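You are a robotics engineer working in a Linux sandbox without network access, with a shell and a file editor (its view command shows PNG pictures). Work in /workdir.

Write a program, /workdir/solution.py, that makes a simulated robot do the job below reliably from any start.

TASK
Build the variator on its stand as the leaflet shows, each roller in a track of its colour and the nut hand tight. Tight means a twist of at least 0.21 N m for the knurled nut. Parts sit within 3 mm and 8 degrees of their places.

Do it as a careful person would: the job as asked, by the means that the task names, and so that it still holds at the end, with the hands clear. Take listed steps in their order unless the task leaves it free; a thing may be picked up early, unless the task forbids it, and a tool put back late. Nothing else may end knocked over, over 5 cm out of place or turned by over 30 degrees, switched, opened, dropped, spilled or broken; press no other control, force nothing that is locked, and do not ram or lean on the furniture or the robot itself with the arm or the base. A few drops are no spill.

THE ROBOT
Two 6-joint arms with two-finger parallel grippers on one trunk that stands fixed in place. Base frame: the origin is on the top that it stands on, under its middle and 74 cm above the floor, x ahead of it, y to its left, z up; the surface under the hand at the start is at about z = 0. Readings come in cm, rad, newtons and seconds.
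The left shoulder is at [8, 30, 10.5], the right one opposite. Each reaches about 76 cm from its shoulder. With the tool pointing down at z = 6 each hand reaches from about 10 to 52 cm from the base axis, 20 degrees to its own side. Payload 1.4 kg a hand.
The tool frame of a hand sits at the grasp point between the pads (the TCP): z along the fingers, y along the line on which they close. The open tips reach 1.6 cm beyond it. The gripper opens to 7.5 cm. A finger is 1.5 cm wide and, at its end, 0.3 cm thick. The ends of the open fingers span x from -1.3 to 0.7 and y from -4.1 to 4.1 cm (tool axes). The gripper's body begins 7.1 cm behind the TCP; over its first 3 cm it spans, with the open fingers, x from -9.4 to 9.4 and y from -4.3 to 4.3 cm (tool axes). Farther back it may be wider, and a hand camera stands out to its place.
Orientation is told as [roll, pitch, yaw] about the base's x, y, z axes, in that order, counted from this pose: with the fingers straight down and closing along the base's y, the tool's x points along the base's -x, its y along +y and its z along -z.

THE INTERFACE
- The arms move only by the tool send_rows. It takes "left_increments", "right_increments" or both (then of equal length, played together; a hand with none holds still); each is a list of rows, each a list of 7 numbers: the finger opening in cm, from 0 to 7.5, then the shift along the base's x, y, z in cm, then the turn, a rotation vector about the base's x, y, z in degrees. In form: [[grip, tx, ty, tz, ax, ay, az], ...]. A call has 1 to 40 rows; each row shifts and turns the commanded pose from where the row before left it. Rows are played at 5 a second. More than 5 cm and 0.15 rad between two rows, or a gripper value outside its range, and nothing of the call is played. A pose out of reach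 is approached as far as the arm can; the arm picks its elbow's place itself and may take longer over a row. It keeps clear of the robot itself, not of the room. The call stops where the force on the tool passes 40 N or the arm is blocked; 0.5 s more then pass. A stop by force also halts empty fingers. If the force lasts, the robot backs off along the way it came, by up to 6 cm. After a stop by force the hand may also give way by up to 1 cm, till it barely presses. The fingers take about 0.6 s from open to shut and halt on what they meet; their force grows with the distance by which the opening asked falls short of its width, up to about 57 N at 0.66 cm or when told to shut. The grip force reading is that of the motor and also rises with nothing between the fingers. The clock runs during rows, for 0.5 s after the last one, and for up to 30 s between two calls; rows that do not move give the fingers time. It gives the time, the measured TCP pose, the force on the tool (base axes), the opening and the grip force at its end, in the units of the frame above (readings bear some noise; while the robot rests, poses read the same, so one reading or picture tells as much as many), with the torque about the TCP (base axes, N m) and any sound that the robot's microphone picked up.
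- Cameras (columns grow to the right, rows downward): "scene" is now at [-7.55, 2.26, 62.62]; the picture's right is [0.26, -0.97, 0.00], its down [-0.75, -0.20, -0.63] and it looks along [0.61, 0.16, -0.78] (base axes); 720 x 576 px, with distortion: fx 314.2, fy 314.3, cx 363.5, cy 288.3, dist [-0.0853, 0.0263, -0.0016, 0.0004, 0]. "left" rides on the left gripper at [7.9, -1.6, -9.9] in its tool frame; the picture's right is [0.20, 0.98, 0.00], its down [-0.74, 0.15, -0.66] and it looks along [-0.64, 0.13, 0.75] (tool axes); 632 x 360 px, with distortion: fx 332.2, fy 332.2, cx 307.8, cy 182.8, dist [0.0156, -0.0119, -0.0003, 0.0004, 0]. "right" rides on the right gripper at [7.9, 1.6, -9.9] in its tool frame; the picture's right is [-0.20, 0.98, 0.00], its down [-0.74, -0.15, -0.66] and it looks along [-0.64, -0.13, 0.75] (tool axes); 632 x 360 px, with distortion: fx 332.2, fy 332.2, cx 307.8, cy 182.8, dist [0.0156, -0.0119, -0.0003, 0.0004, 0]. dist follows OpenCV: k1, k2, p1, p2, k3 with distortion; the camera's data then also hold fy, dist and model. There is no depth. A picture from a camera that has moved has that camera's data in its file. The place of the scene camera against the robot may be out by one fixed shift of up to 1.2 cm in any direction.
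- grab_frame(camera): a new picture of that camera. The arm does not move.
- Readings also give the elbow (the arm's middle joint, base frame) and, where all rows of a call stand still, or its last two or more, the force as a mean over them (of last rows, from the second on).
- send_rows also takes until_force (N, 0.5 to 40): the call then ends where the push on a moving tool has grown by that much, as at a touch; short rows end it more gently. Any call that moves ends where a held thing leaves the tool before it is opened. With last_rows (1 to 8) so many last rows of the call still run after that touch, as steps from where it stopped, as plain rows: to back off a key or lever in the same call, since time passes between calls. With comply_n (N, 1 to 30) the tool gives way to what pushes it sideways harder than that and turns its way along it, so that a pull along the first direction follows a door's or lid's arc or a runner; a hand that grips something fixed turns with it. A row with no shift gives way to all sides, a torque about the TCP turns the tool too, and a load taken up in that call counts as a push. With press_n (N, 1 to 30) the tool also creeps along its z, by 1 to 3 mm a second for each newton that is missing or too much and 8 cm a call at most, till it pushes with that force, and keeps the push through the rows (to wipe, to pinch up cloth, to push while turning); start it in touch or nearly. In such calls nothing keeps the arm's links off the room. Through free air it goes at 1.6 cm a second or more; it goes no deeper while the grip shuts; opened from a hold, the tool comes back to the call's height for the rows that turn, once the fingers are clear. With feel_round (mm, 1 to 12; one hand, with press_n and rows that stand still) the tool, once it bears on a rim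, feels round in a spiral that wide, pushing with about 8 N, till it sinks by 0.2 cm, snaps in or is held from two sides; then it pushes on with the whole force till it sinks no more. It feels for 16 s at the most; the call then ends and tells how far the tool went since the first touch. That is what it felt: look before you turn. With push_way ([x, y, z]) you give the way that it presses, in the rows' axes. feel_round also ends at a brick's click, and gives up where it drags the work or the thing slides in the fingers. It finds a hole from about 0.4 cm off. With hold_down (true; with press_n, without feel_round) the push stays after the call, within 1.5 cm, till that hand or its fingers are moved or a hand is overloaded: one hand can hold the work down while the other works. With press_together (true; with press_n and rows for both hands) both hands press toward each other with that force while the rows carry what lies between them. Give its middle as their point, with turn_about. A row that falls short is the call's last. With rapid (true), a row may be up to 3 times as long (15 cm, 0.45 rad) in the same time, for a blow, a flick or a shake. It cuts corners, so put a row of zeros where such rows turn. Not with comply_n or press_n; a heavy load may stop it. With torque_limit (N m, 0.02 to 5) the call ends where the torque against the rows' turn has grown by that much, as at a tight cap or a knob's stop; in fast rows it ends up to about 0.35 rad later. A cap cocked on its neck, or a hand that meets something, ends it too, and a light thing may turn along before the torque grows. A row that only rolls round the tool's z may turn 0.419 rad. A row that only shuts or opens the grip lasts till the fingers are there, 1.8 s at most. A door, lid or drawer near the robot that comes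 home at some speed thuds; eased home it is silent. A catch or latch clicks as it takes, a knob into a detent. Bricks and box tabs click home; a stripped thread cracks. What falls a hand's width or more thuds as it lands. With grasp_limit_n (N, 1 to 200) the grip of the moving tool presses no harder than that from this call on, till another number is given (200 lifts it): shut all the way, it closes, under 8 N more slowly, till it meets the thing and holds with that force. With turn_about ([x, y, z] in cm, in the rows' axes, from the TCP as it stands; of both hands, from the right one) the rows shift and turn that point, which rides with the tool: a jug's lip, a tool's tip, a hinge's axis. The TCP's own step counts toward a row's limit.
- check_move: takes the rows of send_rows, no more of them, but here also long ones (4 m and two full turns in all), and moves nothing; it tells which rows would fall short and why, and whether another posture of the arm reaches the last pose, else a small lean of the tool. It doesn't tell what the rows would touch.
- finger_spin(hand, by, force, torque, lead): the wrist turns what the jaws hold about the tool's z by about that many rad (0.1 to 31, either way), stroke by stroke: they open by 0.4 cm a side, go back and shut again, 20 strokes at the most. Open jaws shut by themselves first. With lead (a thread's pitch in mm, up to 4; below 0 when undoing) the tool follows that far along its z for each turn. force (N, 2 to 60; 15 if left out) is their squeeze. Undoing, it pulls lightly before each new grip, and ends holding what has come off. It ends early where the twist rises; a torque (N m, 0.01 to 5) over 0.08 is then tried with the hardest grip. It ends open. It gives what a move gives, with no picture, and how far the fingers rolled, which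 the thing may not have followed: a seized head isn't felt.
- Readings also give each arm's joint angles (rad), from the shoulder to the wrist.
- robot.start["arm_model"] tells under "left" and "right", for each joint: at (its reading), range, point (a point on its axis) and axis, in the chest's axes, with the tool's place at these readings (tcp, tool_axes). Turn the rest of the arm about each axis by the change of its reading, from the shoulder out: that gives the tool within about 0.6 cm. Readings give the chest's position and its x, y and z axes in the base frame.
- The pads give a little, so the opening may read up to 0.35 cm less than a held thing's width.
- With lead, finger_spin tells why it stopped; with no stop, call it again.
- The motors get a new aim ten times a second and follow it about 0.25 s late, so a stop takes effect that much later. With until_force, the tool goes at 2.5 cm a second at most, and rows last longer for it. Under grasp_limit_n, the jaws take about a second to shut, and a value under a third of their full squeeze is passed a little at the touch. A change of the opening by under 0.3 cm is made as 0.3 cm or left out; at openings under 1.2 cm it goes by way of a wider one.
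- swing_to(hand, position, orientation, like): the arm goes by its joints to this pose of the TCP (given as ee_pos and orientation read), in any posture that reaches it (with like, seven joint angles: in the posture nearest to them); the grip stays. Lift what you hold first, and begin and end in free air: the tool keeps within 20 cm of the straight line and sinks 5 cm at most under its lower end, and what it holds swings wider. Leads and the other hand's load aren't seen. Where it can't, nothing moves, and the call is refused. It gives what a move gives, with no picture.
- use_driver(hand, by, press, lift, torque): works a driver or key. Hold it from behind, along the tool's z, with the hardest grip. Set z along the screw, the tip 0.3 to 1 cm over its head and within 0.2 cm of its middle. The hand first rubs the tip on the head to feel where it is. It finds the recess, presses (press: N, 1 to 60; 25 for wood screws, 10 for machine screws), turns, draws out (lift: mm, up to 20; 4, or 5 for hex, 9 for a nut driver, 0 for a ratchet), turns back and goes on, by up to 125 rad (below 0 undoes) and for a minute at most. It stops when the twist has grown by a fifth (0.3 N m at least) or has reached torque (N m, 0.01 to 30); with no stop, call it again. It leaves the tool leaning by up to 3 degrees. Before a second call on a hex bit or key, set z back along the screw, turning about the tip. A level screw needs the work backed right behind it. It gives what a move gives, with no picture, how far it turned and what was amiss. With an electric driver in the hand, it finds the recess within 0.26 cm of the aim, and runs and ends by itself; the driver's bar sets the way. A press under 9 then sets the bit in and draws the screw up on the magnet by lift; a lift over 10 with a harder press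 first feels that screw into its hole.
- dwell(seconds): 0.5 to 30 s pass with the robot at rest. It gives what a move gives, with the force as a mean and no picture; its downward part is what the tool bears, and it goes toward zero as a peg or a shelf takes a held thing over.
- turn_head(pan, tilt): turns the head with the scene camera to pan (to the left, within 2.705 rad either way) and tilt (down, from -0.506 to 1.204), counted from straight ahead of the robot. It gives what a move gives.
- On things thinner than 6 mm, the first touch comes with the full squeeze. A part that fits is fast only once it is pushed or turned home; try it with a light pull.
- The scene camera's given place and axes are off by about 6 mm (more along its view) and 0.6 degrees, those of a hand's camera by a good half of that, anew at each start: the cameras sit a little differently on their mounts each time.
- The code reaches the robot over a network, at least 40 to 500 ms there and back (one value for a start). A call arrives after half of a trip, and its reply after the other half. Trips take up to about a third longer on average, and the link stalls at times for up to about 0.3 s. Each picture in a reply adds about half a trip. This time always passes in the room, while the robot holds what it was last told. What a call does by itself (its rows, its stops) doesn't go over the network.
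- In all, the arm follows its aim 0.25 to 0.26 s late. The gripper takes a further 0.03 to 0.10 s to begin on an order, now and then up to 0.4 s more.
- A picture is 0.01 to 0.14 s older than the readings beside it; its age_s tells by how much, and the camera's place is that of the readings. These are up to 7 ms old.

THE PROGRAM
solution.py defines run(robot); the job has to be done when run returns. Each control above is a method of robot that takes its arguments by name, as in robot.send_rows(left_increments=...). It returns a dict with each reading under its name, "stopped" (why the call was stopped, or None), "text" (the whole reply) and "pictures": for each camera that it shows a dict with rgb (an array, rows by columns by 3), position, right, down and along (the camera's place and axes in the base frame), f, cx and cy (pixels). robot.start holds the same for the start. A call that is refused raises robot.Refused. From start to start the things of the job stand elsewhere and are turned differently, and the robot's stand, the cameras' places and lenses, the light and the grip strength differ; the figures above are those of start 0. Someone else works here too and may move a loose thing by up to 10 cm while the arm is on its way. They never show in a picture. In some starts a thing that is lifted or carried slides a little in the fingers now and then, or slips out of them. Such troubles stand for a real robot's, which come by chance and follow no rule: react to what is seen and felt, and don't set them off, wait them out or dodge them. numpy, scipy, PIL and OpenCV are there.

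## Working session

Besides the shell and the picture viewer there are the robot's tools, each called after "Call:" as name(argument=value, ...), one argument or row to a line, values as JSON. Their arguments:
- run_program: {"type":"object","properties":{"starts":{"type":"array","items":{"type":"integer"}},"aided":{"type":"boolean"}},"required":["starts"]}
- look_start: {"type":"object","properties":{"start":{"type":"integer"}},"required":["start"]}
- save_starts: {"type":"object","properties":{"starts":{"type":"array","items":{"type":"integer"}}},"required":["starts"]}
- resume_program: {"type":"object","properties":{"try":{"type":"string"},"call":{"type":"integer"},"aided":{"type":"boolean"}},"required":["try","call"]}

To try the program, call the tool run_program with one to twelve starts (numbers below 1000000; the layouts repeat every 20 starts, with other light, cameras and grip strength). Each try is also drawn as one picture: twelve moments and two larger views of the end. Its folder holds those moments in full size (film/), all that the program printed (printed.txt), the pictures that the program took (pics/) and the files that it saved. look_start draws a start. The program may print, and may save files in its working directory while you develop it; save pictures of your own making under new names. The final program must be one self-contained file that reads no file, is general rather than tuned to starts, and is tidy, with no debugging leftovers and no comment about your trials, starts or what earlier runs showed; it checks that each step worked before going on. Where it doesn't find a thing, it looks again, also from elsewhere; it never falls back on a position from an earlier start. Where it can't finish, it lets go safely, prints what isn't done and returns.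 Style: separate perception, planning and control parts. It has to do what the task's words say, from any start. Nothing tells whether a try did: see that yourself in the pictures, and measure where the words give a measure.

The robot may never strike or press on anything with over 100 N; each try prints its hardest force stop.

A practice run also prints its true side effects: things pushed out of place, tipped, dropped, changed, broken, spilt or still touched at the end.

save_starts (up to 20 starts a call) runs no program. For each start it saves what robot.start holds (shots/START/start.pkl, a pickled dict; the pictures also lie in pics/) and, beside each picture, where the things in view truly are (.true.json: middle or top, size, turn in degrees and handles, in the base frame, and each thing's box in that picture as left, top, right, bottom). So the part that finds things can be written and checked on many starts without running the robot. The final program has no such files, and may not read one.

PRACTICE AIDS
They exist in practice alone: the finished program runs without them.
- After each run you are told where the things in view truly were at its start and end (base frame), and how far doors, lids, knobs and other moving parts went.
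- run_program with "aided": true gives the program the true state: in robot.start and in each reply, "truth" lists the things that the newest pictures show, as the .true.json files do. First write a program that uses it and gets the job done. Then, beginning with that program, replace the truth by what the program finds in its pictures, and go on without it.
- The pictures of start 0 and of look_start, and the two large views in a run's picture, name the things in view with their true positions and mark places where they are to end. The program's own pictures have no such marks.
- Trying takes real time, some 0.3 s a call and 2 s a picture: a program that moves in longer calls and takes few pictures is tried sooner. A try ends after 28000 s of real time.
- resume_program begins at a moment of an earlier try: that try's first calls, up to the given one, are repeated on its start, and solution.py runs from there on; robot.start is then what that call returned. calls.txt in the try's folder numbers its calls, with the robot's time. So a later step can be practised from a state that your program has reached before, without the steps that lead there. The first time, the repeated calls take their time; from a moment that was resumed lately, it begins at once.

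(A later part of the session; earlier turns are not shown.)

View /workdir/tmp/m.png

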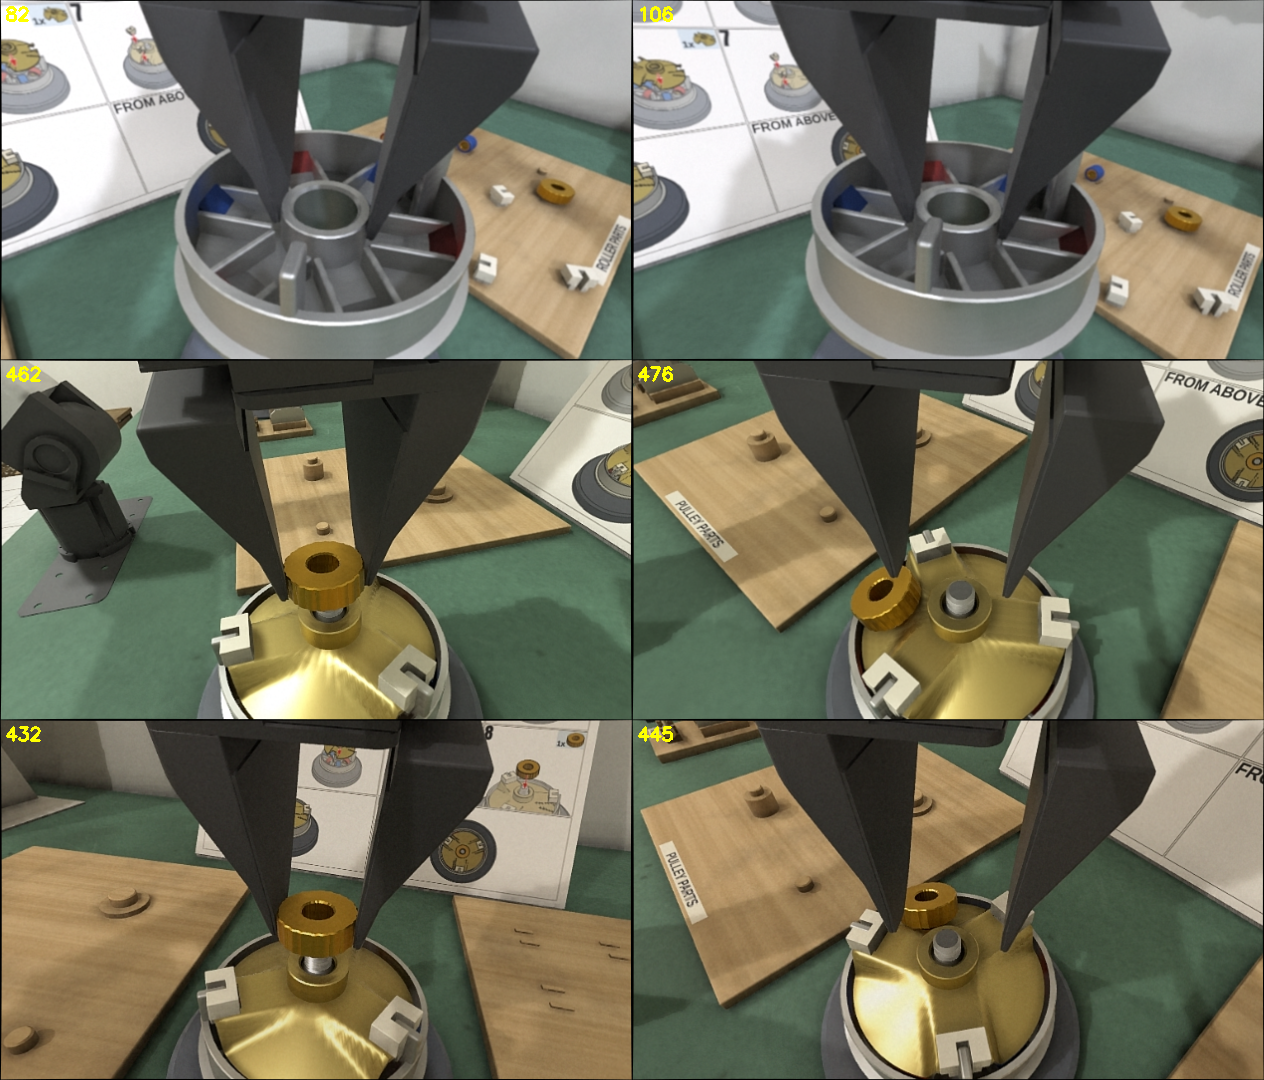

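```bash
cd /workdir/dev; wc -l src/*.py; cat build.py; cat src/a_geometry.py src/f_armmodel.py
```

```text
   99 src/a_geometry.py
  293 src/b_shapes.py
  188 src/c_fitting.py
   97 src/d_sighting.py
  106 src/e_survey.py
   96 src/f_armmodel.py
  368 src/g_planning.py
  149 src/h_arm.py
  257 src/i_cell.py
  263 src/j_job.py
 1916 total
import glob,sys,re,os
src=''.join(open(f).read() for f in sorted(glob.glob('/workdir/dev/src/*.py')))
if sys.argv[1:]==['final']:
    src=''.join(l for l in src.splitlines(True) if not l.rstrip().endswith('# DEBUG'))
else:
    res=(sys.argv[1],int(sys.argv[2])) if len(sys.argv)>2 else None
    if os.environ.get('EXTRA'): src+='\n\n'+open('/workdir/dev/'+os.environ['EXTRA']).read()
    src+=open('/workdir/dev/harness.py').read()+f'\nRESUME = {res!r}\n'
open('/workdir/solution.py','w').write(src);compile(src,'solution.py','exec');print(len(src.splitlines()),'lines')
"""Builds the variator on its stand in the order of the leaflet.

Lengths are in cm, angles in rad. A pose is a 4 x 4 matrix. The file has five parts:
geometry, the shapes of the things, perception, planning and control; the job itself is last.
"""
from dataclasses import dataclass
from itertools import product

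import cv2
import numpy as np
from numpy import pi, radians
from numpy.linalg import inv, norm
from scipy.optimize import least_squares
from scipy.spatial import ConvexHull
from scipy.spatial.transform import Rotation

SIDES = ("left", "right")


class Setback(Exception):
    """Something did not work; it may on another attempt."""


class Trouble(Exception):
    """A step cannot be finished."""


# ======================================================================================
# Geometry
# ======================================================================================

UP = np.array([0.0, 0.0, 1.0])


def pose_of(turn=np.eye(3), at=(0, 0, 0)):
    pose = np.eye(4)
    pose[:3, :3], pose[:3, 3] = turn, at
    return pose


def shift(*at):
    return pose_of(at=np.hstack(at))


def turn(*vector):
    return pose_of(Rotation.from_rotvec(np.hstack(vector)).as_matrix())


def spin(angle):
    return turn(0, 0, angle)


def apply(pose, points):
    return np.asarray(points) @ pose[:3, :3].T + pose[:3, 3]


def moved(pose, step, about=(0, 0, 0)):
    """The pose shifted by step[:3] and turned by step[3:] about its own point `about`."""
    pivot = apply(pose, about)
    return shift(pivot + step[:3]) @ turn(step[3:]) @ shift(-pivot) @ pose


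def step_between(start, end, about=(0, 0, 0)):
    """The step for which moved(start, step, about) is `end`."""
    rotation = Rotation.from_matrix(end[:3, :3] @ start[:3, :3].T).as_rotvec()
    return np.r_[apply(end, about) - apply(start, about), rotation]


def unit(vector):
    return vector / norm(vector)


def heading(vector):
    return np.arctan2(vector[1], vector[0])


def wrap(angle, period=2 * pi):
    return (angle + period / 2) % period - period / 2


def tilt_of(pose):
    return np.arccos(np.clip(pose[2, 2], -1, 1))


def levelled(pose, about):
    """The pose turned about its point `about` till the axis that is nearest to plumb is so."""
    axis = pose[:3, np.abs(pose[2, :3]).argmax()]
    return moved(pose, np.r_[0, 0, 0, np.cross(axis * np.sign(axis[2]), UP) / np.sinc(np.arccos(min(abs(axis[2]), 1)) / pi)], about)


def angles(count, period=2 * pi):
    return np.arange(count) * period / count


def grid(reach, step, axes=np.eye(3)[:2]):
    """Shifts that cover a disc in the plane of the two axes."""
    line = np.arange(-round(reach / step), round(reach / step) + 1) * step
    flat = np.array(list(product(line, line)))
    return flat[norm(flat, axis=1) <= reach + step / 2] @ axes


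# ======================================================================================
# Planning: the arm's kinematics and their calibration
# ======================================================================================

DOWN = pose_of(np.diag([-1.0, 1.0, -1.0]))  # the tool pointing down, its camera on the -x side
MOVING = [0, 1, 3, 4, 5, 6]  # of the seven joint readings


class ArmModel:
    """Turns joint readings into tool poses, both as the robot reads them and as they truly are."""

    # Errors: joint zeros (6), sag of the joints under load (6), the base (5), the hand (6).
    USUAL = np.r_[np.zeros(9), radians([0.6, 0.6]), np.zeros(12)]
    DOUBT = np.r_[radians([1.2] + [2.3] * 5), radians([0.01] + [0.5] * 4 + [0.1]),
                  [1.2, 1.2, 0.3], radians([0.8, 0.8]), [0.07] * 3, radians([0.25] * 3)]

    def __init__(self, start, side):
        model, chest = start["arm_model"][side], np.array(start["chest position"])
        self.axes = np.array(model["axis"], float)[MOVING]
        self.axes /= norm(self.axes, axis=1)[:, None]
        self.points = np.array(model["point"])[MOVING] + chest
        self.zero, self.limits = np.array(model["at"])[MOVING], np.array(model["range"])[MOVING]
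        self.home = pose_of(Rotation.from_matrix(np.transpose(model["tool_axes"])).as_matrix(), model["tcp"] + chest)
        self.base = self.points[0] * [1, 1, 0]
        self.errors = self.USUAL.copy()

    def _chain(self, joints):
        """The tool poses, and each joint's axis and a point on it, for rows of joint angles."""
        total = np.tile(np.eye(4), (len(joints), 1, 1))
        axes, points = [], []
        for axis, point, angle in zip(self.axes, self.points, (joints - self.zero).T):
            axes.append(total[:, :3, :3] @ axis)
            points.append(total[:, :3, :3] @ point + total[:, :3, 3])
            link = np.tile(np.eye(4), (len(joints), 1, 1))
            link[:, :3, :3] = Rotation.from_rotvec(angle[:, None] * axis).as_matrix()
            link[:, :3, 3] = point - link[:, :3, :3] @ point
            total = total @ link
        return total @ self.home, np.stack(axes, 1), np.stack(points, 1)

    def read_poses(self, joints):
        return self._chain(np.atleast_2d(joints))[0]

    def true_poses(self, joints):
        joints, errors = np.atleast_2d(joints), self.errors
        poses, axes, points = self._chain(joints)
        weight = poses[:, :3, 3] - 12 * poses[:, :3, 2]
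        load = (np.cross(weight[:, None] - points, -UP) * axes).sum(-1) / 30
        base = moved(np.eye(4), np.r_[errors[12:17], 0], self.base)
        return base @ self._chain(joints + errors[:6] + errors[6:12] * load)[0] @ moved(np.eye(4), errors[17:])

    def solve(self, goals, guess=None, poses_of=None):
        """Joint readings for these true poses, and how far (rad) each stays within the arm's limits."""
        goals, poses_of = np.reshape(goals, (-1, 4, 4)), poses_of or self.true_poses
        joints = self._guess(goals) if guess is None else np.tile(guess, (len(goals), 1))
        todo = np.arange(len(goals))
        for _ in range(16):
            poses = poses_of(joints[todo])
            rotation = Rotation.from_matrix(goals[todo, :3, :3] @ poses[:, :3, :3].transpose(0, 2, 1))
            miss = np.c_[goals[todo, :3, 3] - poses[:, :3, 3], rotation.as_rotvec()]
            off = norm(miss, axis=1) > 3e-4
            todo, miss = todo[off], miss[off]
            if not len(todo):
                break
            poses, axes, points = self._chain(joints[todo])
            rows = np.concatenate([np.cross(axes, poses[:, None, :3, 3] - points), axes], -1)
            step = np.linalg.solve(rows @ rows.transpose(0, 2, 1) + 1e-6 * np.eye(6), rows @ miss[..., None])[..., 0]
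            joints[todo] += step / np.maximum(1, np.abs(step).max(1, keepdims=True) / 0.5)
        room = np.minimum(joints - self.limits[:, 0], self.limits[:, 1] - joints).min(1)
        room = np.minimum(room, joints[:, 2] - 0.45)
        room[todo] = -1
        return joints, room

    def _guess(self, goals):
        wrists = goals[:, :3, 3] - 16.6 * goals[:, :3, 2] - 4.4 * goals[:, :3, 0] - self.base
        joints = np.tile([0, 0.2, 1.8, 1.2, pi / 2, 0], (len(goals), 1))
        joints[:, 0] = heading(wrists.T) * np.sign(self.axes[0, 2])
        change = self.read_poses(joints)[:, :3, :3].transpose(0, 2, 1) @ goals[:, :3, :3]
        roll = np.arctan2(change[:, 1, 0] - change[:, 0, 1], change[:, 0, 0] + change[:, 1, 1])
        joints[:, 5] = roll * np.sign(self.axes[5] @ self.home[:3, 2])
        return joints

    def calibrate(self, joints, seen, stand):
        """Fits the errors so that the stand, seen at these poses in the tool frame, is upright at `stand`.

        Returns how far each view still disagrees, as a multiple of its usual scatter.
        """
        def misses(scaled):
            self.errors = self.USUAL + scaled * self.DOUBT
            stands = self.true_poses(joints) @ seen
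            return np.c_[((stands @ np.r_[STAND.middle, 1])[:, :3] - apply(stand, STAND.middle)) / 0.06,
                         stands[:, :2, 2] / radians(0.25)]
        scaled = (self.errors - self.USUAL) / self.DOUBT
        scaled = least_squares(lambda x: np.r_[np.arcsinh(misses(x)).ravel(), x], scaled).x
        return np.abs(misses(scaled)).max(1)
```

```bash
cd /workdir/dev; cat src/g_planning.py
```

```text
# ======================================================================================
# Planning: viewpoints and routes
# ======================================================================================

SHUT, OPEN = 0.0, 7.5
CRUISE = 10.4  # the hand and what it carries pass over the shaft at this height
ROOM = 0.04  # the joints keep this far from their limits
BOW = np.array([0, -1, 0.7, 0, 0, 0])  # the joints' way up and toward the robot
POSTS = np.vstack([arc(radius, z, 1.5)[:, :3] + [x, y, 0]  # the head's post and the arms' feet
                   for x, y, radius, top in ((-2.5, 0, 3, 40), (6, 30, 6, 14), (6, -30, 6, 14))
                   for z in range(0, top, 2)])


def clearance(pose, gripper, points):
    near = apply(inv(pose), points)
    return gripper.clearance(near[norm(near + 7 * UP, axis=1) < 17])


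@dataclass
class Surroundings:
    """Points on what the hand must keep clear of: known exactly, or only roughly from afar."""
    exact: np.ndarray
    rough: np.ndarray

    def gap(self, pose, gripper):
        return min(clearance(pose, gripper, self.exact), clearance(pose, gripper, self.rough))

    def crowding(self, pose, gripper):
        """What it costs that things are near the hand at this pose; infinite if it does not fit there."""
        gap = clearance(shift(0, 0, 0.25) @ pose, gripper, self.exact)
        if gap < 0.05:
            return np.inf
        return 2 * max(0.0, 0.8 - gap) + 0.6 * max(0.0, 2 - clearance(pose, gripper, self.rough)) ** 2


def lowest(poses, opening, load=None):
    """The height of the lowest point of the hand and its load at each pose."""
    points = Gripper(opening).corners
    if load:
        points = np.vstack([points, apply(load.pose, np.vstack([load.kind.shape.cloud, np.zeros(3)]))])
    poses = np.reshape(poses, (-1, 4, 4))
    return (poses[:, 2, :3] @ points.T).min(1) + poses[:, 2, 3]


def viewpoint(model, target, sight, around, height=CRUISE - 0.6, roll=0.0, lean=0.1, sway=0.0):
    """A tool pose that has `target` at `sight` in the tool frame, or farther off so as to stay above `height`."""
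    way = spin(heading(target - model.base))
    poses = np.array([shift(target) @ way @ turn(sway, 0, 0) @ turn(0, -lean - more, 0) @ spin(roll) @ DOWN
                      @ shift(-np.array(sight) - back * UP)
                      for more in radians([*range(0, 46, 5), -7, -14, -21]) for back in range(8)])
    gripper = Gripper(OPEN)
    for pose in poses[(model.solve(poses)[1] > ROOM) & (lowest(poses, OPEN) > height)]:
        if around.gap(pose, gripper) > 1.2:
            return pose
    return None


def climb(model, joints, opening, load):
    """Joint rows that lift the hand and its load to the cruising height, leaning outward where the wrist needs it."""
    pose = model.true_poses(joints)[0]
    outward = unit(np.cross(pose[:3, 3] - model.base, UP))
    rows, lean, rise = [joints], 0.0, 0.0
    while (missing := CRUISE - lowest(model.true_poses(rows[-1]), opening, load)[0]) > 0.2 and rise < 25:
        rise += min(missing, 1.6)
        leans = lean + radians(np.arange(0, 12, 1.5))
        found, room = model.solve([moved(pose, np.r_[0, 0, rise, a * outward], FINGERTIP) for a in leans], rows[-1])
        best = np.minimum(room, ROOM).argmax()
        rows.append(found[best])
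        lean = leans[best]
    return rows


def sweep(model, start, end, bow=0.0):
    """Joint rows from `start` to `end`, eased at both ends and short enough to be played."""
    count = 3 if bow else 1
    while True:
        ease = np.linspace(0, 1, count + 1)[:, None]
        ease = ease - 0.08 * np.sin(2 * pi * ease)
        rows = start + (end - start) * ease + bow * BOW * np.sin(pi * ease)
        poses = model.read_poses(rows)
        steps = np.array([step_between(a, b) for a, b in zip(poses, poses[1:])])
        excess = max(norm(steps[:, :3], axis=1).max() / 3.5, norm(steps[:, 3:], axis=1).max() / 0.125)
        if excess <= 1:
            return list(rows[1:])
        count = max(count + 1, int(count * excess))


def route(model, start, end, opening, load, around):
    """Joint rows from `start` straight up, over everything, and straight down to `end`."""
    up, down = (climb(model, joints, opening, load) for joints in (start, end))
    gripper, overs = Gripper(opening), []
    for bow in (0, 0.03, 0.06, 0.1, 0.16, 0.24, 0.35):
        over = sweep(model, up[-1], down[-1], bow)
        poses = model.true_poses(np.array([up[-1]] + over))
        gaps = [around.gap(pose, gripper) for pose in poses]
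        short = max(CRUISE - 0.35 - lowest(poses, opening, load).min(), min(2, gaps[0], gaps[-1]) - 0.4 - min(gaps))
        overs.append((short, over))
        if short <= 0:
            break

    def rows_through(stops):
        return [row for a, b in zip(stops, stops[1:]) for row in sweep(model, a, b)]
    return rows_through(up) + min(overs, key=lambda over: over[0])[1] + rows_through(down[::-1])


# ======================================================================================
# Planning: grips, and where to take the part with them
# ======================================================================================

LEANS = radians([-10, 0, 8, 15, 22, 29, 36])
WIDE_LEANS = radians(np.linspace(-33, 37, 29))  # as far as the gripper can lean over the table
TIPS_BACK = radians(31)  # a part that is let go with less tilt than this settles upright
FIRST_TURN = 1.0  # the nut is turned this far onto its thread before the fingers first open


@dataclass
class Load:
    """A part between the fingers, with its pose in the tool frame."""
    kind: Kind
    pose: np.ndarray
    width: float


@dataclass
class Transfer:
    """One hand takes a part with the tool at `grip` (in the part's frame) and brings it to `goal`."""
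    side: str
    grip: np.ndarray
    width: float
    goal: np.ndarray
    cost: float
    seat: int = None  # which of the seats the goal is; None for a spot on the table


def holding(tip, way, lean):
    """The tool pose with its fingertips at `tip`, heading `way` and leaning about the closing line."""
    return shift(tip) @ spin(way) @ turn(0, -lean, 0) @ DOWN @ shift(-FINGERTIP)


def upright_grips(kind):
    """Tool poses on the upright part, in its frame, and what each costs."""
    ways = list(product(kind.headings, LEANS[1:4] if kind.shape is NUT else LEANS))
    poses = [holding((kind.floor + 0.57 * abs(np.sin(lean))) * UP, way, lean) for way, lean in ways]
    return np.array(poses), np.array([((lean - 0.25) / 0.45) ** 2 for _, lean in ways])


def righting_grips(kind, pose):
    """Tool poses in the frame of a part that has fallen over, each with the width that the fingers meet."""
    x, y, z = pose[:3, :3].T
    if kind.shape is SLIDE:
        lines = [(heading(line), width) for line, width in ((x, 1.2), (y, kind.width)) if abs(line[2]) < 0.45]
    elif kind.shape in ROLLERS:
        lines = [(a, 2.0) for a in angles(6, pi)]
    else:
        lines = [(heading(z) + pi / 2, kind.width)]
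    pinch, ground = apply(pose, kind.shape.middle + 0.2 * UP), apply(pose, kind.shape.cloud)[:, 2].min()
    grips = []
    for (line, width), side, lean in product(lines, (-1, 1), WIDE_LEANS[::2]):
        tool = holding(pinch, line + side * pi / 2, lean)
        depth = min((lowest(tool, width)[0] - ground - 0.15) / np.cos(lean), 0.45)
        grips.append((inv(pose) @ tool @ shift(0, 0, depth), width))
    return grips


def strain(model, poses, rise):
    """What it costs to take each pose and to go `rise` straight up from it; infinite if out of reach."""
    shape = np.shape(poses)[:-2]
    joints, room = model.solve(poses)
    room = np.minimum(room, model.solve(shift(0, 0, rise) @ np.reshape(poses, (-1, 4, 4)))[1])
    cost = 0.06 / np.maximum(room, ROOM) + 0.25 * joints[:, 5] ** 2 + 2 * (joints[:, 4] - pi / 2) ** 2
    return np.where(room > ROOM, cost, np.inf).reshape(shape)


def taking_cost(model, kind, pose, grips):
    """What it costs to take the part at `pose` with each grip; infinite if the hand would meet the table."""
    tools = pose @ grips
    ground = apply(pose, kind.shape.cloud)[:, 2].min()
    clear = (-tools[:, 2, 2] > np.cos(radians(41))) & (lowest(tools, kind.width) > ground + 0.05)
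    return np.where(clear, strain(model, tools, 1.8), np.inf)


def cheapest(costs, extra):
    """The index and cost of the cheapest entry once the slow `extra(*index)`, never below 0, is added."""
    best, least = None, np.inf
    for flat in np.argsort(costs, axis=None):
        index = np.unravel_index(flat, costs.shape)
        if costs[index] >= least:
            break
        if (cost := costs[index] + extra(*index)) < least:
            best, least = index, cost
    return best, least


def resting(shape, pose, spot):
    """The part, turned as in `pose`, with its middle over the spot and touching it."""
    return shift(spot - [*apply(pose, shape.middle)[:2], apply(pose, shape.cloud)[:, 2].min()]) @ pose


def setting_down(kind, grip):
    """The part's attitude, as upright as this grip allows over the table, and the tilt that is left."""
    poses = [holding(np.zeros(3), 0, lean) @ inv(grip) for lean in WIDE_LEANS]
    tilts = np.array([tilt_of(upright(kind, pose)) for pose in poses])
    best = ((tilts / 0.2) ** 2 + (WIDE_LEANS / 0.8) ** 2).argmin()
    return poses[best], tilts[best]


def spread_out(spots, stand, count=10):
    """A few of the spots, those near the stand first, and none near another."""
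    chosen = []
    for spot in sorted(spots, key=lambda spot: norm(spot - stand[:3, 3])):
        if len(chosen) < count and all(norm(spot - other) > 7 for other in chosen):
            chosen.append(spot)
    return chosen


def plan_setting_down(models, kind, grips, spots, around, onward=lambda pose: 0.0):
    """The best transfer to a spot, of `grips` (side, grip, width, cost); `onward` is the cost from there on."""
    plans = []
    for side, grip, width, cost in grips:
        attitude, tilt = setting_down(kind, grip)
        cost += (tilt / 0.3) ** 2 if tilt < TIPS_BACK else 8 + 3 * tilt
        goals = np.array([resting(kind.shape, spin(a) @ attitude, spot) for spot in spots for a in angles(12)])
        costs = cost + strain(models[side], goals @ grip, 1.8)
        plans += [Transfer(side, grip, width, goal, cost) for goal, cost in zip(goals, costs) if cost < np.inf]

    def extra(i):
        plan = plans[i]
        cost = around.crowding(plan.goal @ plan.grip, Gripper(plan.width + 0.5))
        rest = upright(kind, plan.goal)
        if cost < np.inf and tilt_of(rest) < TIPS_BACK:
            cost += onward(levelled(rest, kind.shape.middle))
        return cost
    index, _ = cheapest(np.array([plan.cost for plan in plans]), extra)
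    return index and plans[index[0]]


def plan_stroke(models, nut, rise, around):
    """The arm and the tool poses of the longest clockwise stroke that can be given to the nut, seated at `nut`."""
    kind, gripper, strokes = KINDS["nut"], Gripper(KINDS["nut"].width + 1.0), []
    for (side, model), lean in product(models.items(), LEANS[1:5]):
        tip = apply(nut, (kind.floor + 0.57 * np.sin(lean)) * UP)
        ways = heading(nut[:3, 3] - model.base) - np.arange(-2, 2, 0.11)
        poses = np.array([holding(tip, way, lean) for way in ways])
        able = np.isfinite(strain(model, poses, rise)) & [clearance(pose, gripper, around.rough) > 1.5 for pose in poses]
        for run in np.split(np.arange(len(ways)), np.flatnonzero(np.diff(able)) + 1):
            spare = max(len(run) - 25, 0) // 2
            if able[run[0]] and len(run) > 6:
                strokes.append((min(len(run), 25) - 12 * lean, side, poses[run[spare:len(run) - spare]]))
    if not strokes:
        raise Trouble("no hand can turn the nut")
    return max(strokes, key=lambda stroke: stroke[0])[1:]


def screwed(pose, nut, angle):
    """The pose turned clockwise about the nut's axis."""
    return nut @ spin(-angle) @ inv(nut) @ pose


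class Planner:
    """Finds how to bring a part to one of its `seats`, which it enters from `rise` above."""

    def __init__(self, models, kind, seats, rise, around):
        self.models, self.kind, self.seats, self.around = models, kind, np.array(seats), around
        self.endings = {side: self._endings(model, rise) for side, model in models.items()}

    def _endings(self, model, rise):
        """The grips that this arm can bring to a seat, each with the best seat and its cost."""
        grips, costs = upright_grips(self.kind)
        table = costs[:, None] + strain(model, self.seats[None] @ grips[:, None], rise)
        if self.kind.shape is NUT:
            table += strain(model, self.seats[None] @ spin(-FIRST_TURN) @ grips[:, None], 0)
        gripper = Gripper(self.kind.width + 0.3)
        best = [cheapest(row, lambda seat: self.around.crowding(self.seats[seat] @ grip, gripper))
                for grip, row in zip(grips, table)]
        return [(grip, index[0], cost) for grip, (index, cost) in zip(grips, best) if index]

    def direct(self, pose):
        """The best transfer from `pose` straight to a seat, or None."""
        plans, gripper = [], Gripper(self.kind.width + 1.0)
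        for side, endings in self.endings.items():
            if endings:
                grips, seats, costs = map(np.array, zip(*endings))
                index, cost = cheapest(costs + taking_cost(self.models[side], self.kind, pose, grips),
                                       lambda i: self.around.crowding(pose @ grips[i], gripper))
                if index:
                    plans.append(Transfer(side, grips[index], self.kind.width, self.seats[seats[index]], cost,
                                          seats[index]))
        return min(plans, key=lambda plan: plan.cost, default=None)

    def staged(self, pose, spots):
        """The best transfer from `pose` to a spot where the part stands upright and can be seated from, or None."""
        kind = self.kind
        if tilt_of(pose) < TIPS_BACK:
            grips = [(grip, kind.width) for grip in upright_grips(kind)[0]]
        else:
            grips = righting_grips(kind, pose)
        takes = []
        for side, model in self.models.items():
            costs = taking_cost(model, kind, pose, np.reshape([grip for grip, _ in grips], (-1, 4, 4)))
            takes += [(side, grip, width, cost + self.around.crowding(pose @ grip, Gripper(width + 1.0)))
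                      for (grip, width), cost in zip(grips, costs) if cost < np.inf]
        takes.sort(key=lambda take: take[3] + 10 * setting_down(kind, take[1])[1])
        known = {}

        def onward(rest):
            key = (*np.round(rest[:2, 3] / 3), round(heading(rest[:3, 0]) / 0.25) * (len(kind.headings) < 3))
            if key not in known:
                plan = self.direct(rest)
                known[key] = 0.4 * plan.cost if plan else 20.0
            return known[key]
        return plan_setting_down(self.models, kind, takes[:8], spots, self.around, onward)


# ======================================================================================
# Planning: the steps of the leaflet
# ======================================================================================

@dataclass
class Step:
    """Parts of one kind go to their places, each of which is a list of equally good seats in the stand's frame."""
    kind: Kind
    places: list
    entry: float  # the height over its seat at which the part first meets something
    slack: float  # from this height it slides home by itself
    twist: float = radians(6)  # how far it may end turned about the upright

    @property
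    def seats(self):
        return [seat for place in self.places for seat in place]

    def seat_of(self, pose):
        """The seat that a part with this pose in the stand's frame sits in, or None."""
        shape = self.kind.shape
        for seat in self.seats:
            off = step_between(seat, upright(self.kind, pose), shape.middle)
            turned = 0 if shape in (BUSH, NUT) else abs(off[5])
            if norm(off[:3]) < 0.28 and norm(off[3:5]) < 0.16 / shape.radius and turned < self.twist:
                return seat
        return None

    def fill(self, seat):
        self.places = [place for place in self.places if not any(other is seat for other in place)]


ON_COLLAR = shift(0, 0, 3.0)
IN_TRACK = shift(2.9, 0, 2.22)  # this and the next two are in the pulley's frame
ON_BUSH = shift(0, 0, 2.6)
ON_RIB = shift(4.15, 0, 3.6)
ON_PLATE = shift(0, 0, 8.25)


def first_steps(way):
    """The bush, and the pulley with one of its ribs along `way`."""
    return [Step(KINDS["bush"], [[ON_COLLAR @ spin(a) for a in angles(12)]], 6.25, 4.0),
            Step(KINDS["pulley"], [[ON_COLLAR @ spin(way + a) for a in angles(6)]], 4.0, 1.5, pi / 6)]


def later_steps(pulley):
    """What goes into and onto the pulley."""
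    def tracks(first):
        return [[pulley @ spin(first + a) @ IN_TRACK @ spin(b) for b in angles(2)] for a in angles(3)]
    return [Step(KINDS["red roller"], tracks(-pi / 6), 1.0, 0.4),
            Step(KINDS["blue roller"], tracks(pi / 6), 1.0, 0.4),
            Step(KINDS["ramp plate"], [[pulley @ spin(a) @ ON_BUSH for a in angles(3)]], 2.25, 0.7, radians(1.0)),
            Step(KINDS["slide piece"], [[pulley @ spin(a) @ ON_RIB] for a in angles(3)], 1.3, 0.25),
            Step(KINDS["nut"], [[ON_PLATE @ spin(a) for a in angles(12)]], 1.05, 1.0)]
```

```bash
cd /workdir/dev; cat src/h_arm.py
```

```text
# ======================================================================================
# Control: one arm
# ======================================================================================

FRICTION = np.array([2.2, 3.6, 4.2, 2.8, 2.4, 2.4]) * 1e-3  # how far each joint trails its command


class Arm:
    """Moves a hand to true poses, making up for the joints' errors and friction."""

    def __init__(self, robot, side):
        self.robot, self.side = robot, side
        self.model = ArmModel(robot.start, side)
        self._read(robot.start)
        self._restart()
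        self.order = OPEN  # the opening that the fingers are told
        self.load = None
        first = Picture(robot.start["pictures"][side])
        first.gripper = Gripper(self.width)
        self.read_mount = inv(self.read_pose) @ first.pose
        self.mount = sight_fingers([first], self.read_mount)

    def _read(self, reply):
        rotation = Rotation.from_euler("xyz", reply[f"{self.side}_orientation"]).as_matrix()
        self.read_pose = pose_of(rotation, reply[f"{self.side}_ee_pos"]) @ DOWN
        guess = np.array(reply[f"{self.side}_joint angles"])[MOVING]
        self.joints = self.model.solve(self.read_pose, guess, self.model.read_poses)[0][0]
        self.width = reply[f"{self.side}_grip_width"]
        self.reply = reply

    def _restart(self):
        """Takes the command to be where the hand is, as it is after a stop or a move of the robot's own."""
        self.wanted, self.command = self.joints.copy(), self.joints.copy()
        self.way = np.zeros(6)  # the side of its friction on which each joint is driven

    @property
    def pose(self):
        return self.model.true_poses(self.joints)[0]

    @property
    def aim(self):
        """The pose that the hand is driven to."""
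        return self.model.true_poses(self.wanted)[0]

    def look(self):
        """A picture from the hand's camera, at its true pose."""
        picture = Picture(self.robot.grab_frame(camera=self.side)["pictures"][self.side])
        picture.read_pose, picture.read_mount = picture.pose, inv(self.read_pose) @ picture.pose
        picture.gripper = Gripper(self.width)
        self.place_picture(picture)
        return picture

    def place_picture(self, picture):
        picture.joints = self.model.solve(picture.read_pose @ inv(self.read_mount), self.joints,
                                          self.model.read_poses)[0][0]
        picture.tool = self.model.true_poses(picture.joints)[0]
        picture.pose = picture.tool @ self.mount
        picture.screens = {picture.gripper: picture.tool}

    def play(self, path, hold=1, free=True, **options):
        """Drives the joints through the rows of `path`. `free` says that the hand ends out of touch."""
        slack = self.command - self.wanted - FRICTION * self.way
        commands = [self.command]
        for joints in path:
            change = joints - self.wanted
            self.way = np.where(np.abs(change) > 3e-4, np.sign(change), self.way)
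            self.wanted = joints
            commands.append(joints + slack + FRICTION * self.way)
        poses = self.model.read_poses(np.array(commands + commands[-1:] * hold))
        steps = [step_between(a, b) for a, b in zip(poses, poses[1:])]
        rows = [[float(self.order), *step[:3].tolist(), *np.degrees(step[3:]).tolist()] for step in steps]
        self.command = commands[-1]
        for first in range(0, len(rows), 40):
            try:
                self._read(self.robot.send_rows(**{f"{self.side}_increments": rows[first:first + 40]}, **options))
                stopped = self.reply["stopped"]
            except self.robot.Refused as refusal:
                stopped = str(refusal)
            if stopped:
                self._restart()
                raise Setback(f"the {self.side} arm stopped: {stopped}")
        if free:
            self.wanted = self.joints.copy()

    def follow(self, poses, **options):
        joints, room = self.model.solve(poses)
        if room.min() < -0.03:
            raise Setback(f"the {self.side} arm cannot reach that far")
        self.play(joints, **options)

    def line(self, goal, pace=0.6, **options):
        """A straight move at `pace` cm a row."""
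        start = self.aim
        step = step_between(start, goal, FINGERTIP)
        count = int(max(norm(step[:3]) / pace, norm(step[3:]) / 0.08)) + 1
        self.follow([moved(start, step * (k + 1) / count, FINGERTIP) for k in range(count)], **options)

    def miss(self, goal):
        return step_between(goal, self.pose, FINGERTIP)

    def settle(self, goal, tolerance, tries):
        """Corrects until the fingertips read within `tolerance` of the goal across, and thrice that in height."""
        for _ in range(tries):
            miss = self.miss(goal)
            if norm(miss[:3] * [1, 1, 1 / 3]) < tolerance and norm(miss[3:]) < radians(0.6):
                break
            self.line(goal, 0.4)

    def lower(self, goal):
        """Goes straight down till it presses lightly on something; returns how far over `goal` it is then."""
        height = self.miss(goal)[2]
        while height > -0.45:
            height = max(height - 1.2, -0.45)
            self.line(shift(0, 0, height) @ goal, 0.2, free=False)
            note('    lower', height, self.miss(goal) * DEG, self.reply[self.side + '_ft_force'])  # DEBUG
            if self.miss(goal)[2] > height + 0.6:
                break
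        return self.miss(goal)[2]

    def fingers(self, opening, force=200):
        self.order = opening
        self.play([], hold=2, free=False, grasp_limit_n=force)

    def holds(self):
        return self.load is not None and -0.6 < self.width - self.load.width < 0.4

    def rise(self):
        rows = climb(self.model, self.wanted, self.width, self.load)
        if len(rows) > 1:
            self.play([row for a, b in zip(rows, rows[1:]) for row in sweep(self.model, a, b)])

    def let_go(self):
        """Stops pressing, opens a little and rises."""
        self.line(self.pose, hold=0, free=False)
        self.fingers(min(self.width + 0.7, OPEN))
        self.load = None
        self.rise()

    def twist(self, poses, torque):
        """Follows the poses unless the twist against them grows by `torque`; says whether it did."""
        try:
            self.follow(poses, free=False, torque_limit=torque)
        except Setback:
            if "torque" not in str(self.reply["stopped"]):
                raise
            return True
        return False
```

```bash
cd /workdir/dev; cat src/i_cell.py
```

```text
# ======================================================================================
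# Control: both arms among the things on the table
# ======================================================================================

PARKED = np.array([0.0, -0.6, 2.1, -0.2, pi / 2, 0.0])  # joints: out of the way and out of the scene picture


class Cell:
    """The arms, and what is known of the things around them."""

    def __init__(self, robot):
        self.robot = robot
        self.arms = {side: Arm(robot, side) for side in SIDES}
        self.models = {side: arm.model for side, arm in self.arms.items()}
        self.assembly, self.stand = Assembly([(STAND, np.eye(4))]), None
        self.table = None  # the newest view from afar
        self.fixed = POSTS
        self.loose = []  # leads to the parts that are still to be fitted

    def around(self, but=None):
        """The surroundings, less any loose part that is near the place `but`."""
        loose = [lead.cloud for lead in self.loose if but is None or norm((lead.place - but)[:2]) > 3.2]
        exact = np.zeros((0, 3)) if self.stand is None else apply(self.stand, self.assembly.cloud)
        return Surroundings(exact, np.vstack([self.fixed] + loose))

    def spots(self, kind):
        return spread_out(self.table.free_spots(kind.shape.radius + 1.6), self.stand)

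    def go_joints(self, arm, joints):
        arm.play(route(arm.model, arm.wanted, joints, max(arm.width, arm.order), arm.load, self.around()))

    def park(self, arm):
        if np.abs(arm.joints - PARKED).max() > 0.1:
            self.go_joints(arm, PARKED)

    def go(self, arm, pose, over=False):
        """Brings the hand to the pose or, with `over`, to the cruising height above it."""
        for other in self.arms.values():
            if other is not arm:
                self.park(other)
        joints, room = arm.model.solve(pose)
        if room[0] < -0.02:
            raise Setback(f"the {arm.side} arm cannot reach that far")
        self.go_joints(arm, climb(arm.model, joints[0], arm.width, arm.load)[-1] if over else joints[0])

    def look(self, arm):
        picture = arm.look()
        picture.screens[self.assembly] = self.stand
        return picture

    def view(self, target, sight, rolls, arms=None):
        """A picture of the target from above by the nearest arm that can take it, or None."""
        arms = arms or sorted(self.arms.values(), key=lambda arm: norm(target - arm.model.base) + 8 * (arm.joints[3] < 0))
        for arm, roll in product(arms, radians(rolls)):
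            pose = viewpoint(arm.model, target, sight, self.around(), roll=roll)
            if pose is not None:
                arm.order = OPEN
                self.go(arm, pose)
                picture = self.look(arm)
                picture.arm, picture.roll = arm, np.degrees(roll)
                return picture
        return None


# ======================================================================================
# Control: looking for things
# ======================================================================================

HEAD_POSES = [(0.0, 1.1), (0.4, 1.0), (-0.4, 1.0)]
STAND_VIEWS = radians([(0, 10, 0), (-70, 5, -15), (-100, 28, 10), (0, 35, 0), (100, 28, -10), (70, 5, 15), (0, -8, 0)])
SWEEP = [(x, y) for x in (22, 40) for y in (-38, -19, 0, 19, 38)]  # looks at these places cover the table
IN_VIEW = (-2.5, 0, 9.5)  # in the tool frame: well in the picture, and between the open fingers
CLEAR, DOUBTFUL = 0.46, 0.33  # scores of a sighting


class Lookout:
    """Takes the cameras to where they show what is needed."""

    def __init__(self, cell):
        self.cell = cell
        self.mistaken = []  # doubtful sightings that were followed up; none is followed twice

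    def _scene(self):
        cell = self.cell
        for arm in cell.arms.values():
            cell.park(arm)
        cell.table = TopView(Picture(cell.robot.grab_frame(camera="scene")["pictures"]["scene"]))
        cell.fixed = np.vstack([POSTS, cell.table.fences()])
        return cell.table

    def find_stand(self):
        for pan, tilt in HEAD_POSES:
            self.cell.robot.turn_head(pan=pan, tilt=tilt)
            self.cell.stand = self._scene().stand()
            if self.cell.stand is not None:
                return
        raise Trouble("the stand is not to be seen")

    def survey(self, wanted):
        """Looks over the table from afar; `wanted` tells how many parts of each kind are still loose."""
        cell = self.cell
        picture = self._scene().picture
        near, far = (sight_assembly(picture, cell.assembly, cell.stand, reach) for reach in (1, 12))
        note('survey', near.score, far.score, far.pose[:3, 3] - cell.stand[:3, 3])  # DEBUG
        if far.score > max(0.2, 1.3 * near.score) and norm(far.pose[:2, 3] - cell.stand[:2, 3]) > 1.2:
            cell.stand = shift(*far.pose[:2, 3], 0) @ spin(heading(cell.stand[:3, 0]))
            self.register(cell.view(apply(cell.stand, 5 * UP), IN_VIEW, (0, 50, -50)), 2.5)
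        picture.screens = {cell.assembly: cell.stand}
        cell.loose = [lead for name, count in wanted.items() for lead in cell.table.leads(KINDS[name], cell.stand)[:count]]

    def calibrate(self, arm):
        """Learns the errors of the arm and its camera from views of the bare stand."""
        cell, stand = self.cell, self.cell.stand
        pictures, seen = [], {}

        def sight(picture, reach):
            fit = sight_stand(picture, stand, reach)
            note('stand', arm.side, fit.score, step_between(stand, fit.pose) * DEG, show=(picture, [(STAND, fit.pose)]))  # DEBUG
            seen.pop(picture, None)
            if fit.score > 0.3:
                seen[picture] = inv(picture.pose) @ fit.pose

        def learn():
            joints = np.array([picture.joints for picture in seen])
            return arm.model.calibrate(joints, arm.mount @ np.array(list(seen.values())), stand)

        for roll, lean, sway in STAND_VIEWS:
            pose = viewpoint(arm.model, apply(stand, 4 * UP), (-2.5, 0, 9), cell.around(),
                             10.5 if seen else 12.5, roll, lean, sway)
            if pose is not None:
                cell.go(arm, pose)
                pictures.append(arm.look())
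                sight(pictures[-1], 3.5 if len(seen) < 2 else 1.6)
                if seen:
                    learn()
        if len(seen) < 4:
            raise Setback(f"the {arm.side} camera does not show the stand")
        mounts = [step_between(arm.read_mount, picture.read_mount) for picture in pictures]
        arm.read_mount = moved(arm.read_mount, np.mean(mounts, 0))
        arm.mount = sight_fingers(pictures, arm.mount)
        for picture in pictures:
            arm.place_picture(picture)
            sight(picture, 1.2)
        misses = learn()
        note('calibrated', len(seen), misses, np.degrees(arm.model.errors[:6]), arm.model.errors[12:15])  # DEBUG
        if (misses < 4).sum() < max(4, len(misses) - 1):
            raise Setback(f"the {arm.side} arm's views of the stand disagree")

    def register(self, picture, reach=0.6):
        """Takes the assembly to be where this picture shows it; it may have been pushed or turned."""
        cell = self.cell
        if picture is None:
            raise Setback("no camera can be brought over the stand")
        fit = sight_assembly(picture, cell.assembly, cell.stand, reach)
        if fit.score < 0.4:
            other = sight_assembly(picture, cell.assembly, cell.stand, 2.5, radians(range(-56, 57, 8)))
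            note('    wide register', fit.score, other.score)  # DEBUG
            fit = other if other.score > 1.15 * fit.score else fit
        note('    register', fit.score, step_between(cell.stand, fit.pose, cell.assembly.middle) * DEG)  # DEBUG
        if fit.score < 0.2:
            raise Setback("the assembly is not where it was")
        cell.stand = picture.screens[cell.assembly] = fit.pose

    def find(self, step, on_assembly):
        """The pose of a part for this step. `on_assembly` says that one may have been left there.

        A clear sighting ends the search; a doubtful one is taken only if no place shows a better.
        """
        cell, kind = self.cell, step.kind
        top = np.r_[cell.stand[:2, 3], apply(step.seats[0], kind.shape.middle)[2] + 0.5]
        leads = [lead.place for lead in cell.table.leads(kind, cell.stand)[:8]]
        sweep_places = [np.r_[place, BOARD_TOP + kind.shape.half_height] for place in SWEEP]
        best, examined = Fit(None, 0.0), []
        for places, enough in (([top] * on_assembly + leads + [top], (CLEAR + DOUBTFUL) / 2), (sweep_places, DOUBTFUL)):
            for place in places:
                if place is not top and any(norm((place - other)[:2]) < 2 for other in examined):
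                    continue
                for fit in self._sightings(kind, place, place is top, examined):
                    if fit.score > CLEAR:
                        return fit.pose
                    if fit.score > best.score and all(norm(fit.pose[:3, 3] - at) > 2 for at in self.mistaken):
                        best = fit
            if best.score > enough:
                self.mistaken.append(best.pose[:3, 3])
                return best.pose
        raise Setback(f"no {kind.name} is to be seen")

    def _sightings(self, kind, place, on_top, examined):
        """Looks at the place and yields the loose parts that may lie around it, the likeliest first."""
        cell, shape = self.cell, kind.shape
        picture = cell.view(place, IN_VIEW, (-45, 45, 0, -90, 90))
        if picture is None:
            return
        if on_top:
            self.register(picture)
        view = TopView(picture, place[2] - shape.half_height, cell.table.uprights)
        near = [lead.place for lead in view.leads(kind, cell.stand) if norm(lead.place - place) < (8 if on_top else 13)]
        fitted = [apply(cell.stand @ pose, shape.middle) for other, pose in cell.assembly.pieces if other is shape]
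        found = []
        for at, reach in [(place, 3.0)] + [(at, 1.8) for at in near[:5 + len(fitted) * on_top]]:
            known = fitted + [apply(fits[0].pose, shape.middle) for fits in found if fits[0].score > CLEAR]
            if all(norm(at - other) > 1.2 for other in known):
                fits = sight_loose(picture, kind, at, reach)
                if all(norm(apply(fits[0].pose, shape.middle) - other) > 1.2 for other in known):
                    found.append(fits)
        examined += [at for at in [place] + near[:5] if norm(at - place) < 6 and not on_top]
        for fits in sorted(found, key=lambda fits: -fits[0].score)[:3]:
            note('  first', kind.name, fits[0].score, apply(fits[0].pose, shape.middle), np.degrees(tilt_of(upright(kind, fits[0].pose))), show=(picture, [(shape, fits[0].pose)]))  # DEBUG
            if fits[0].score > DOUBTFUL:
                yield self._look_again(picture, kind, fits)

    def _look_again(self, first, kind, fits):
        """The part of which `first` gave these fits, as that picture and one from another side show it."""
        cell, shape = self.cell, kind.shape
        place = apply(fits[0].pose, shape.middle)
        rolls = sorted((-95, -45, 0, 45, 95), key=lambda roll: abs(abs(roll - first.roll) - 90))
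        second = cell.view(place, IN_VIEW, [roll for roll in rolls if abs(roll - first.roll) > 30], [first.arm])
        if second is None:
            return Fit(upright(kind, fits[0].pose), 0.85 * fits[0].score)
        if norm(place[:2] - cell.stand[:2, 3]) < 7:
            stand = cell.stand
            self.register(second)
            second.pose = stand @ inv(cell.stand) @ second.pose
            second.screens = {second.gripper: stand @ inv(cell.stand) @ second.tool, cell.assembly: stand}
            cell.stand = stand
        fit = sight_twice(first, second, kind, fits)
        note('  twice', kind.name, fit.score, apply(fit.pose, shape.middle), np.degrees(tilt_of(fit.pose)), np.degrees(heading(fit.pose[:3, 0])), show=(second, [(shape, fit.pose)]))  # DEBUG
        return Fit(fit.pose, min(fit.score, fits[0].score))

    def confirm(self, step, seat):
        """The pose in the stand's frame of the part that was let go at this seat; it must be seen to sit there."""
        cell, shape = self.cell, step.kind.shape
        place = apply(cell.stand @ seat, shape.middle)
        picture = cell.view(place, (-1, 0, 7.5), (0, -45, 45))
        if picture is not None:
            picture.screens[shape] = cell.stand @ seat
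        self.register(picture)
        fit = sight_again(picture, shape, cell.stand @ seat, spread(0.15, 0.03, 1.5, 3), 0.3)
        pose = inv(cell.stand) @ fit.pose
        note('confirm', step.kind.name, fit.score, step_between(seat, pose, shape.middle) * DEG, norm(pose[:2, 3]), show=(picture, [(shape, fit.pose), (cell.assembly, cell.stand)]))  # DEBUG
        if fit.score < 0.33 or step.seat_of(pose) is None:
            raise Setback(f"the {step.kind.name} is not seen in its seat")
        return pose

    def nut_height(self, arm, seat, expected):
        """How far over its seat the nut is, as seen between the open fingers."""
        picture = self.cell.look(arm)
        self.register(picture)
        seat = self.cell.stand @ seat
        fit = search([picture], NUT, [seat @ shift(0, 0, expected)], np.outer(np.arange(-1, 1.1, 0.1), UP), 0.1,
                     spread(0.03, 0.5, 1, 1))[0]
        note('  nut', fit.score, step_between(seat, fit.pose) * DEG, show=(picture, [(NUT, fit.pose)]))  # DEBUG
        if fit.score < 0.3:
            raise Setback("the nut is not on the shaft")
        return max(step_between(seat, fit.pose)[2], 0.0)
```

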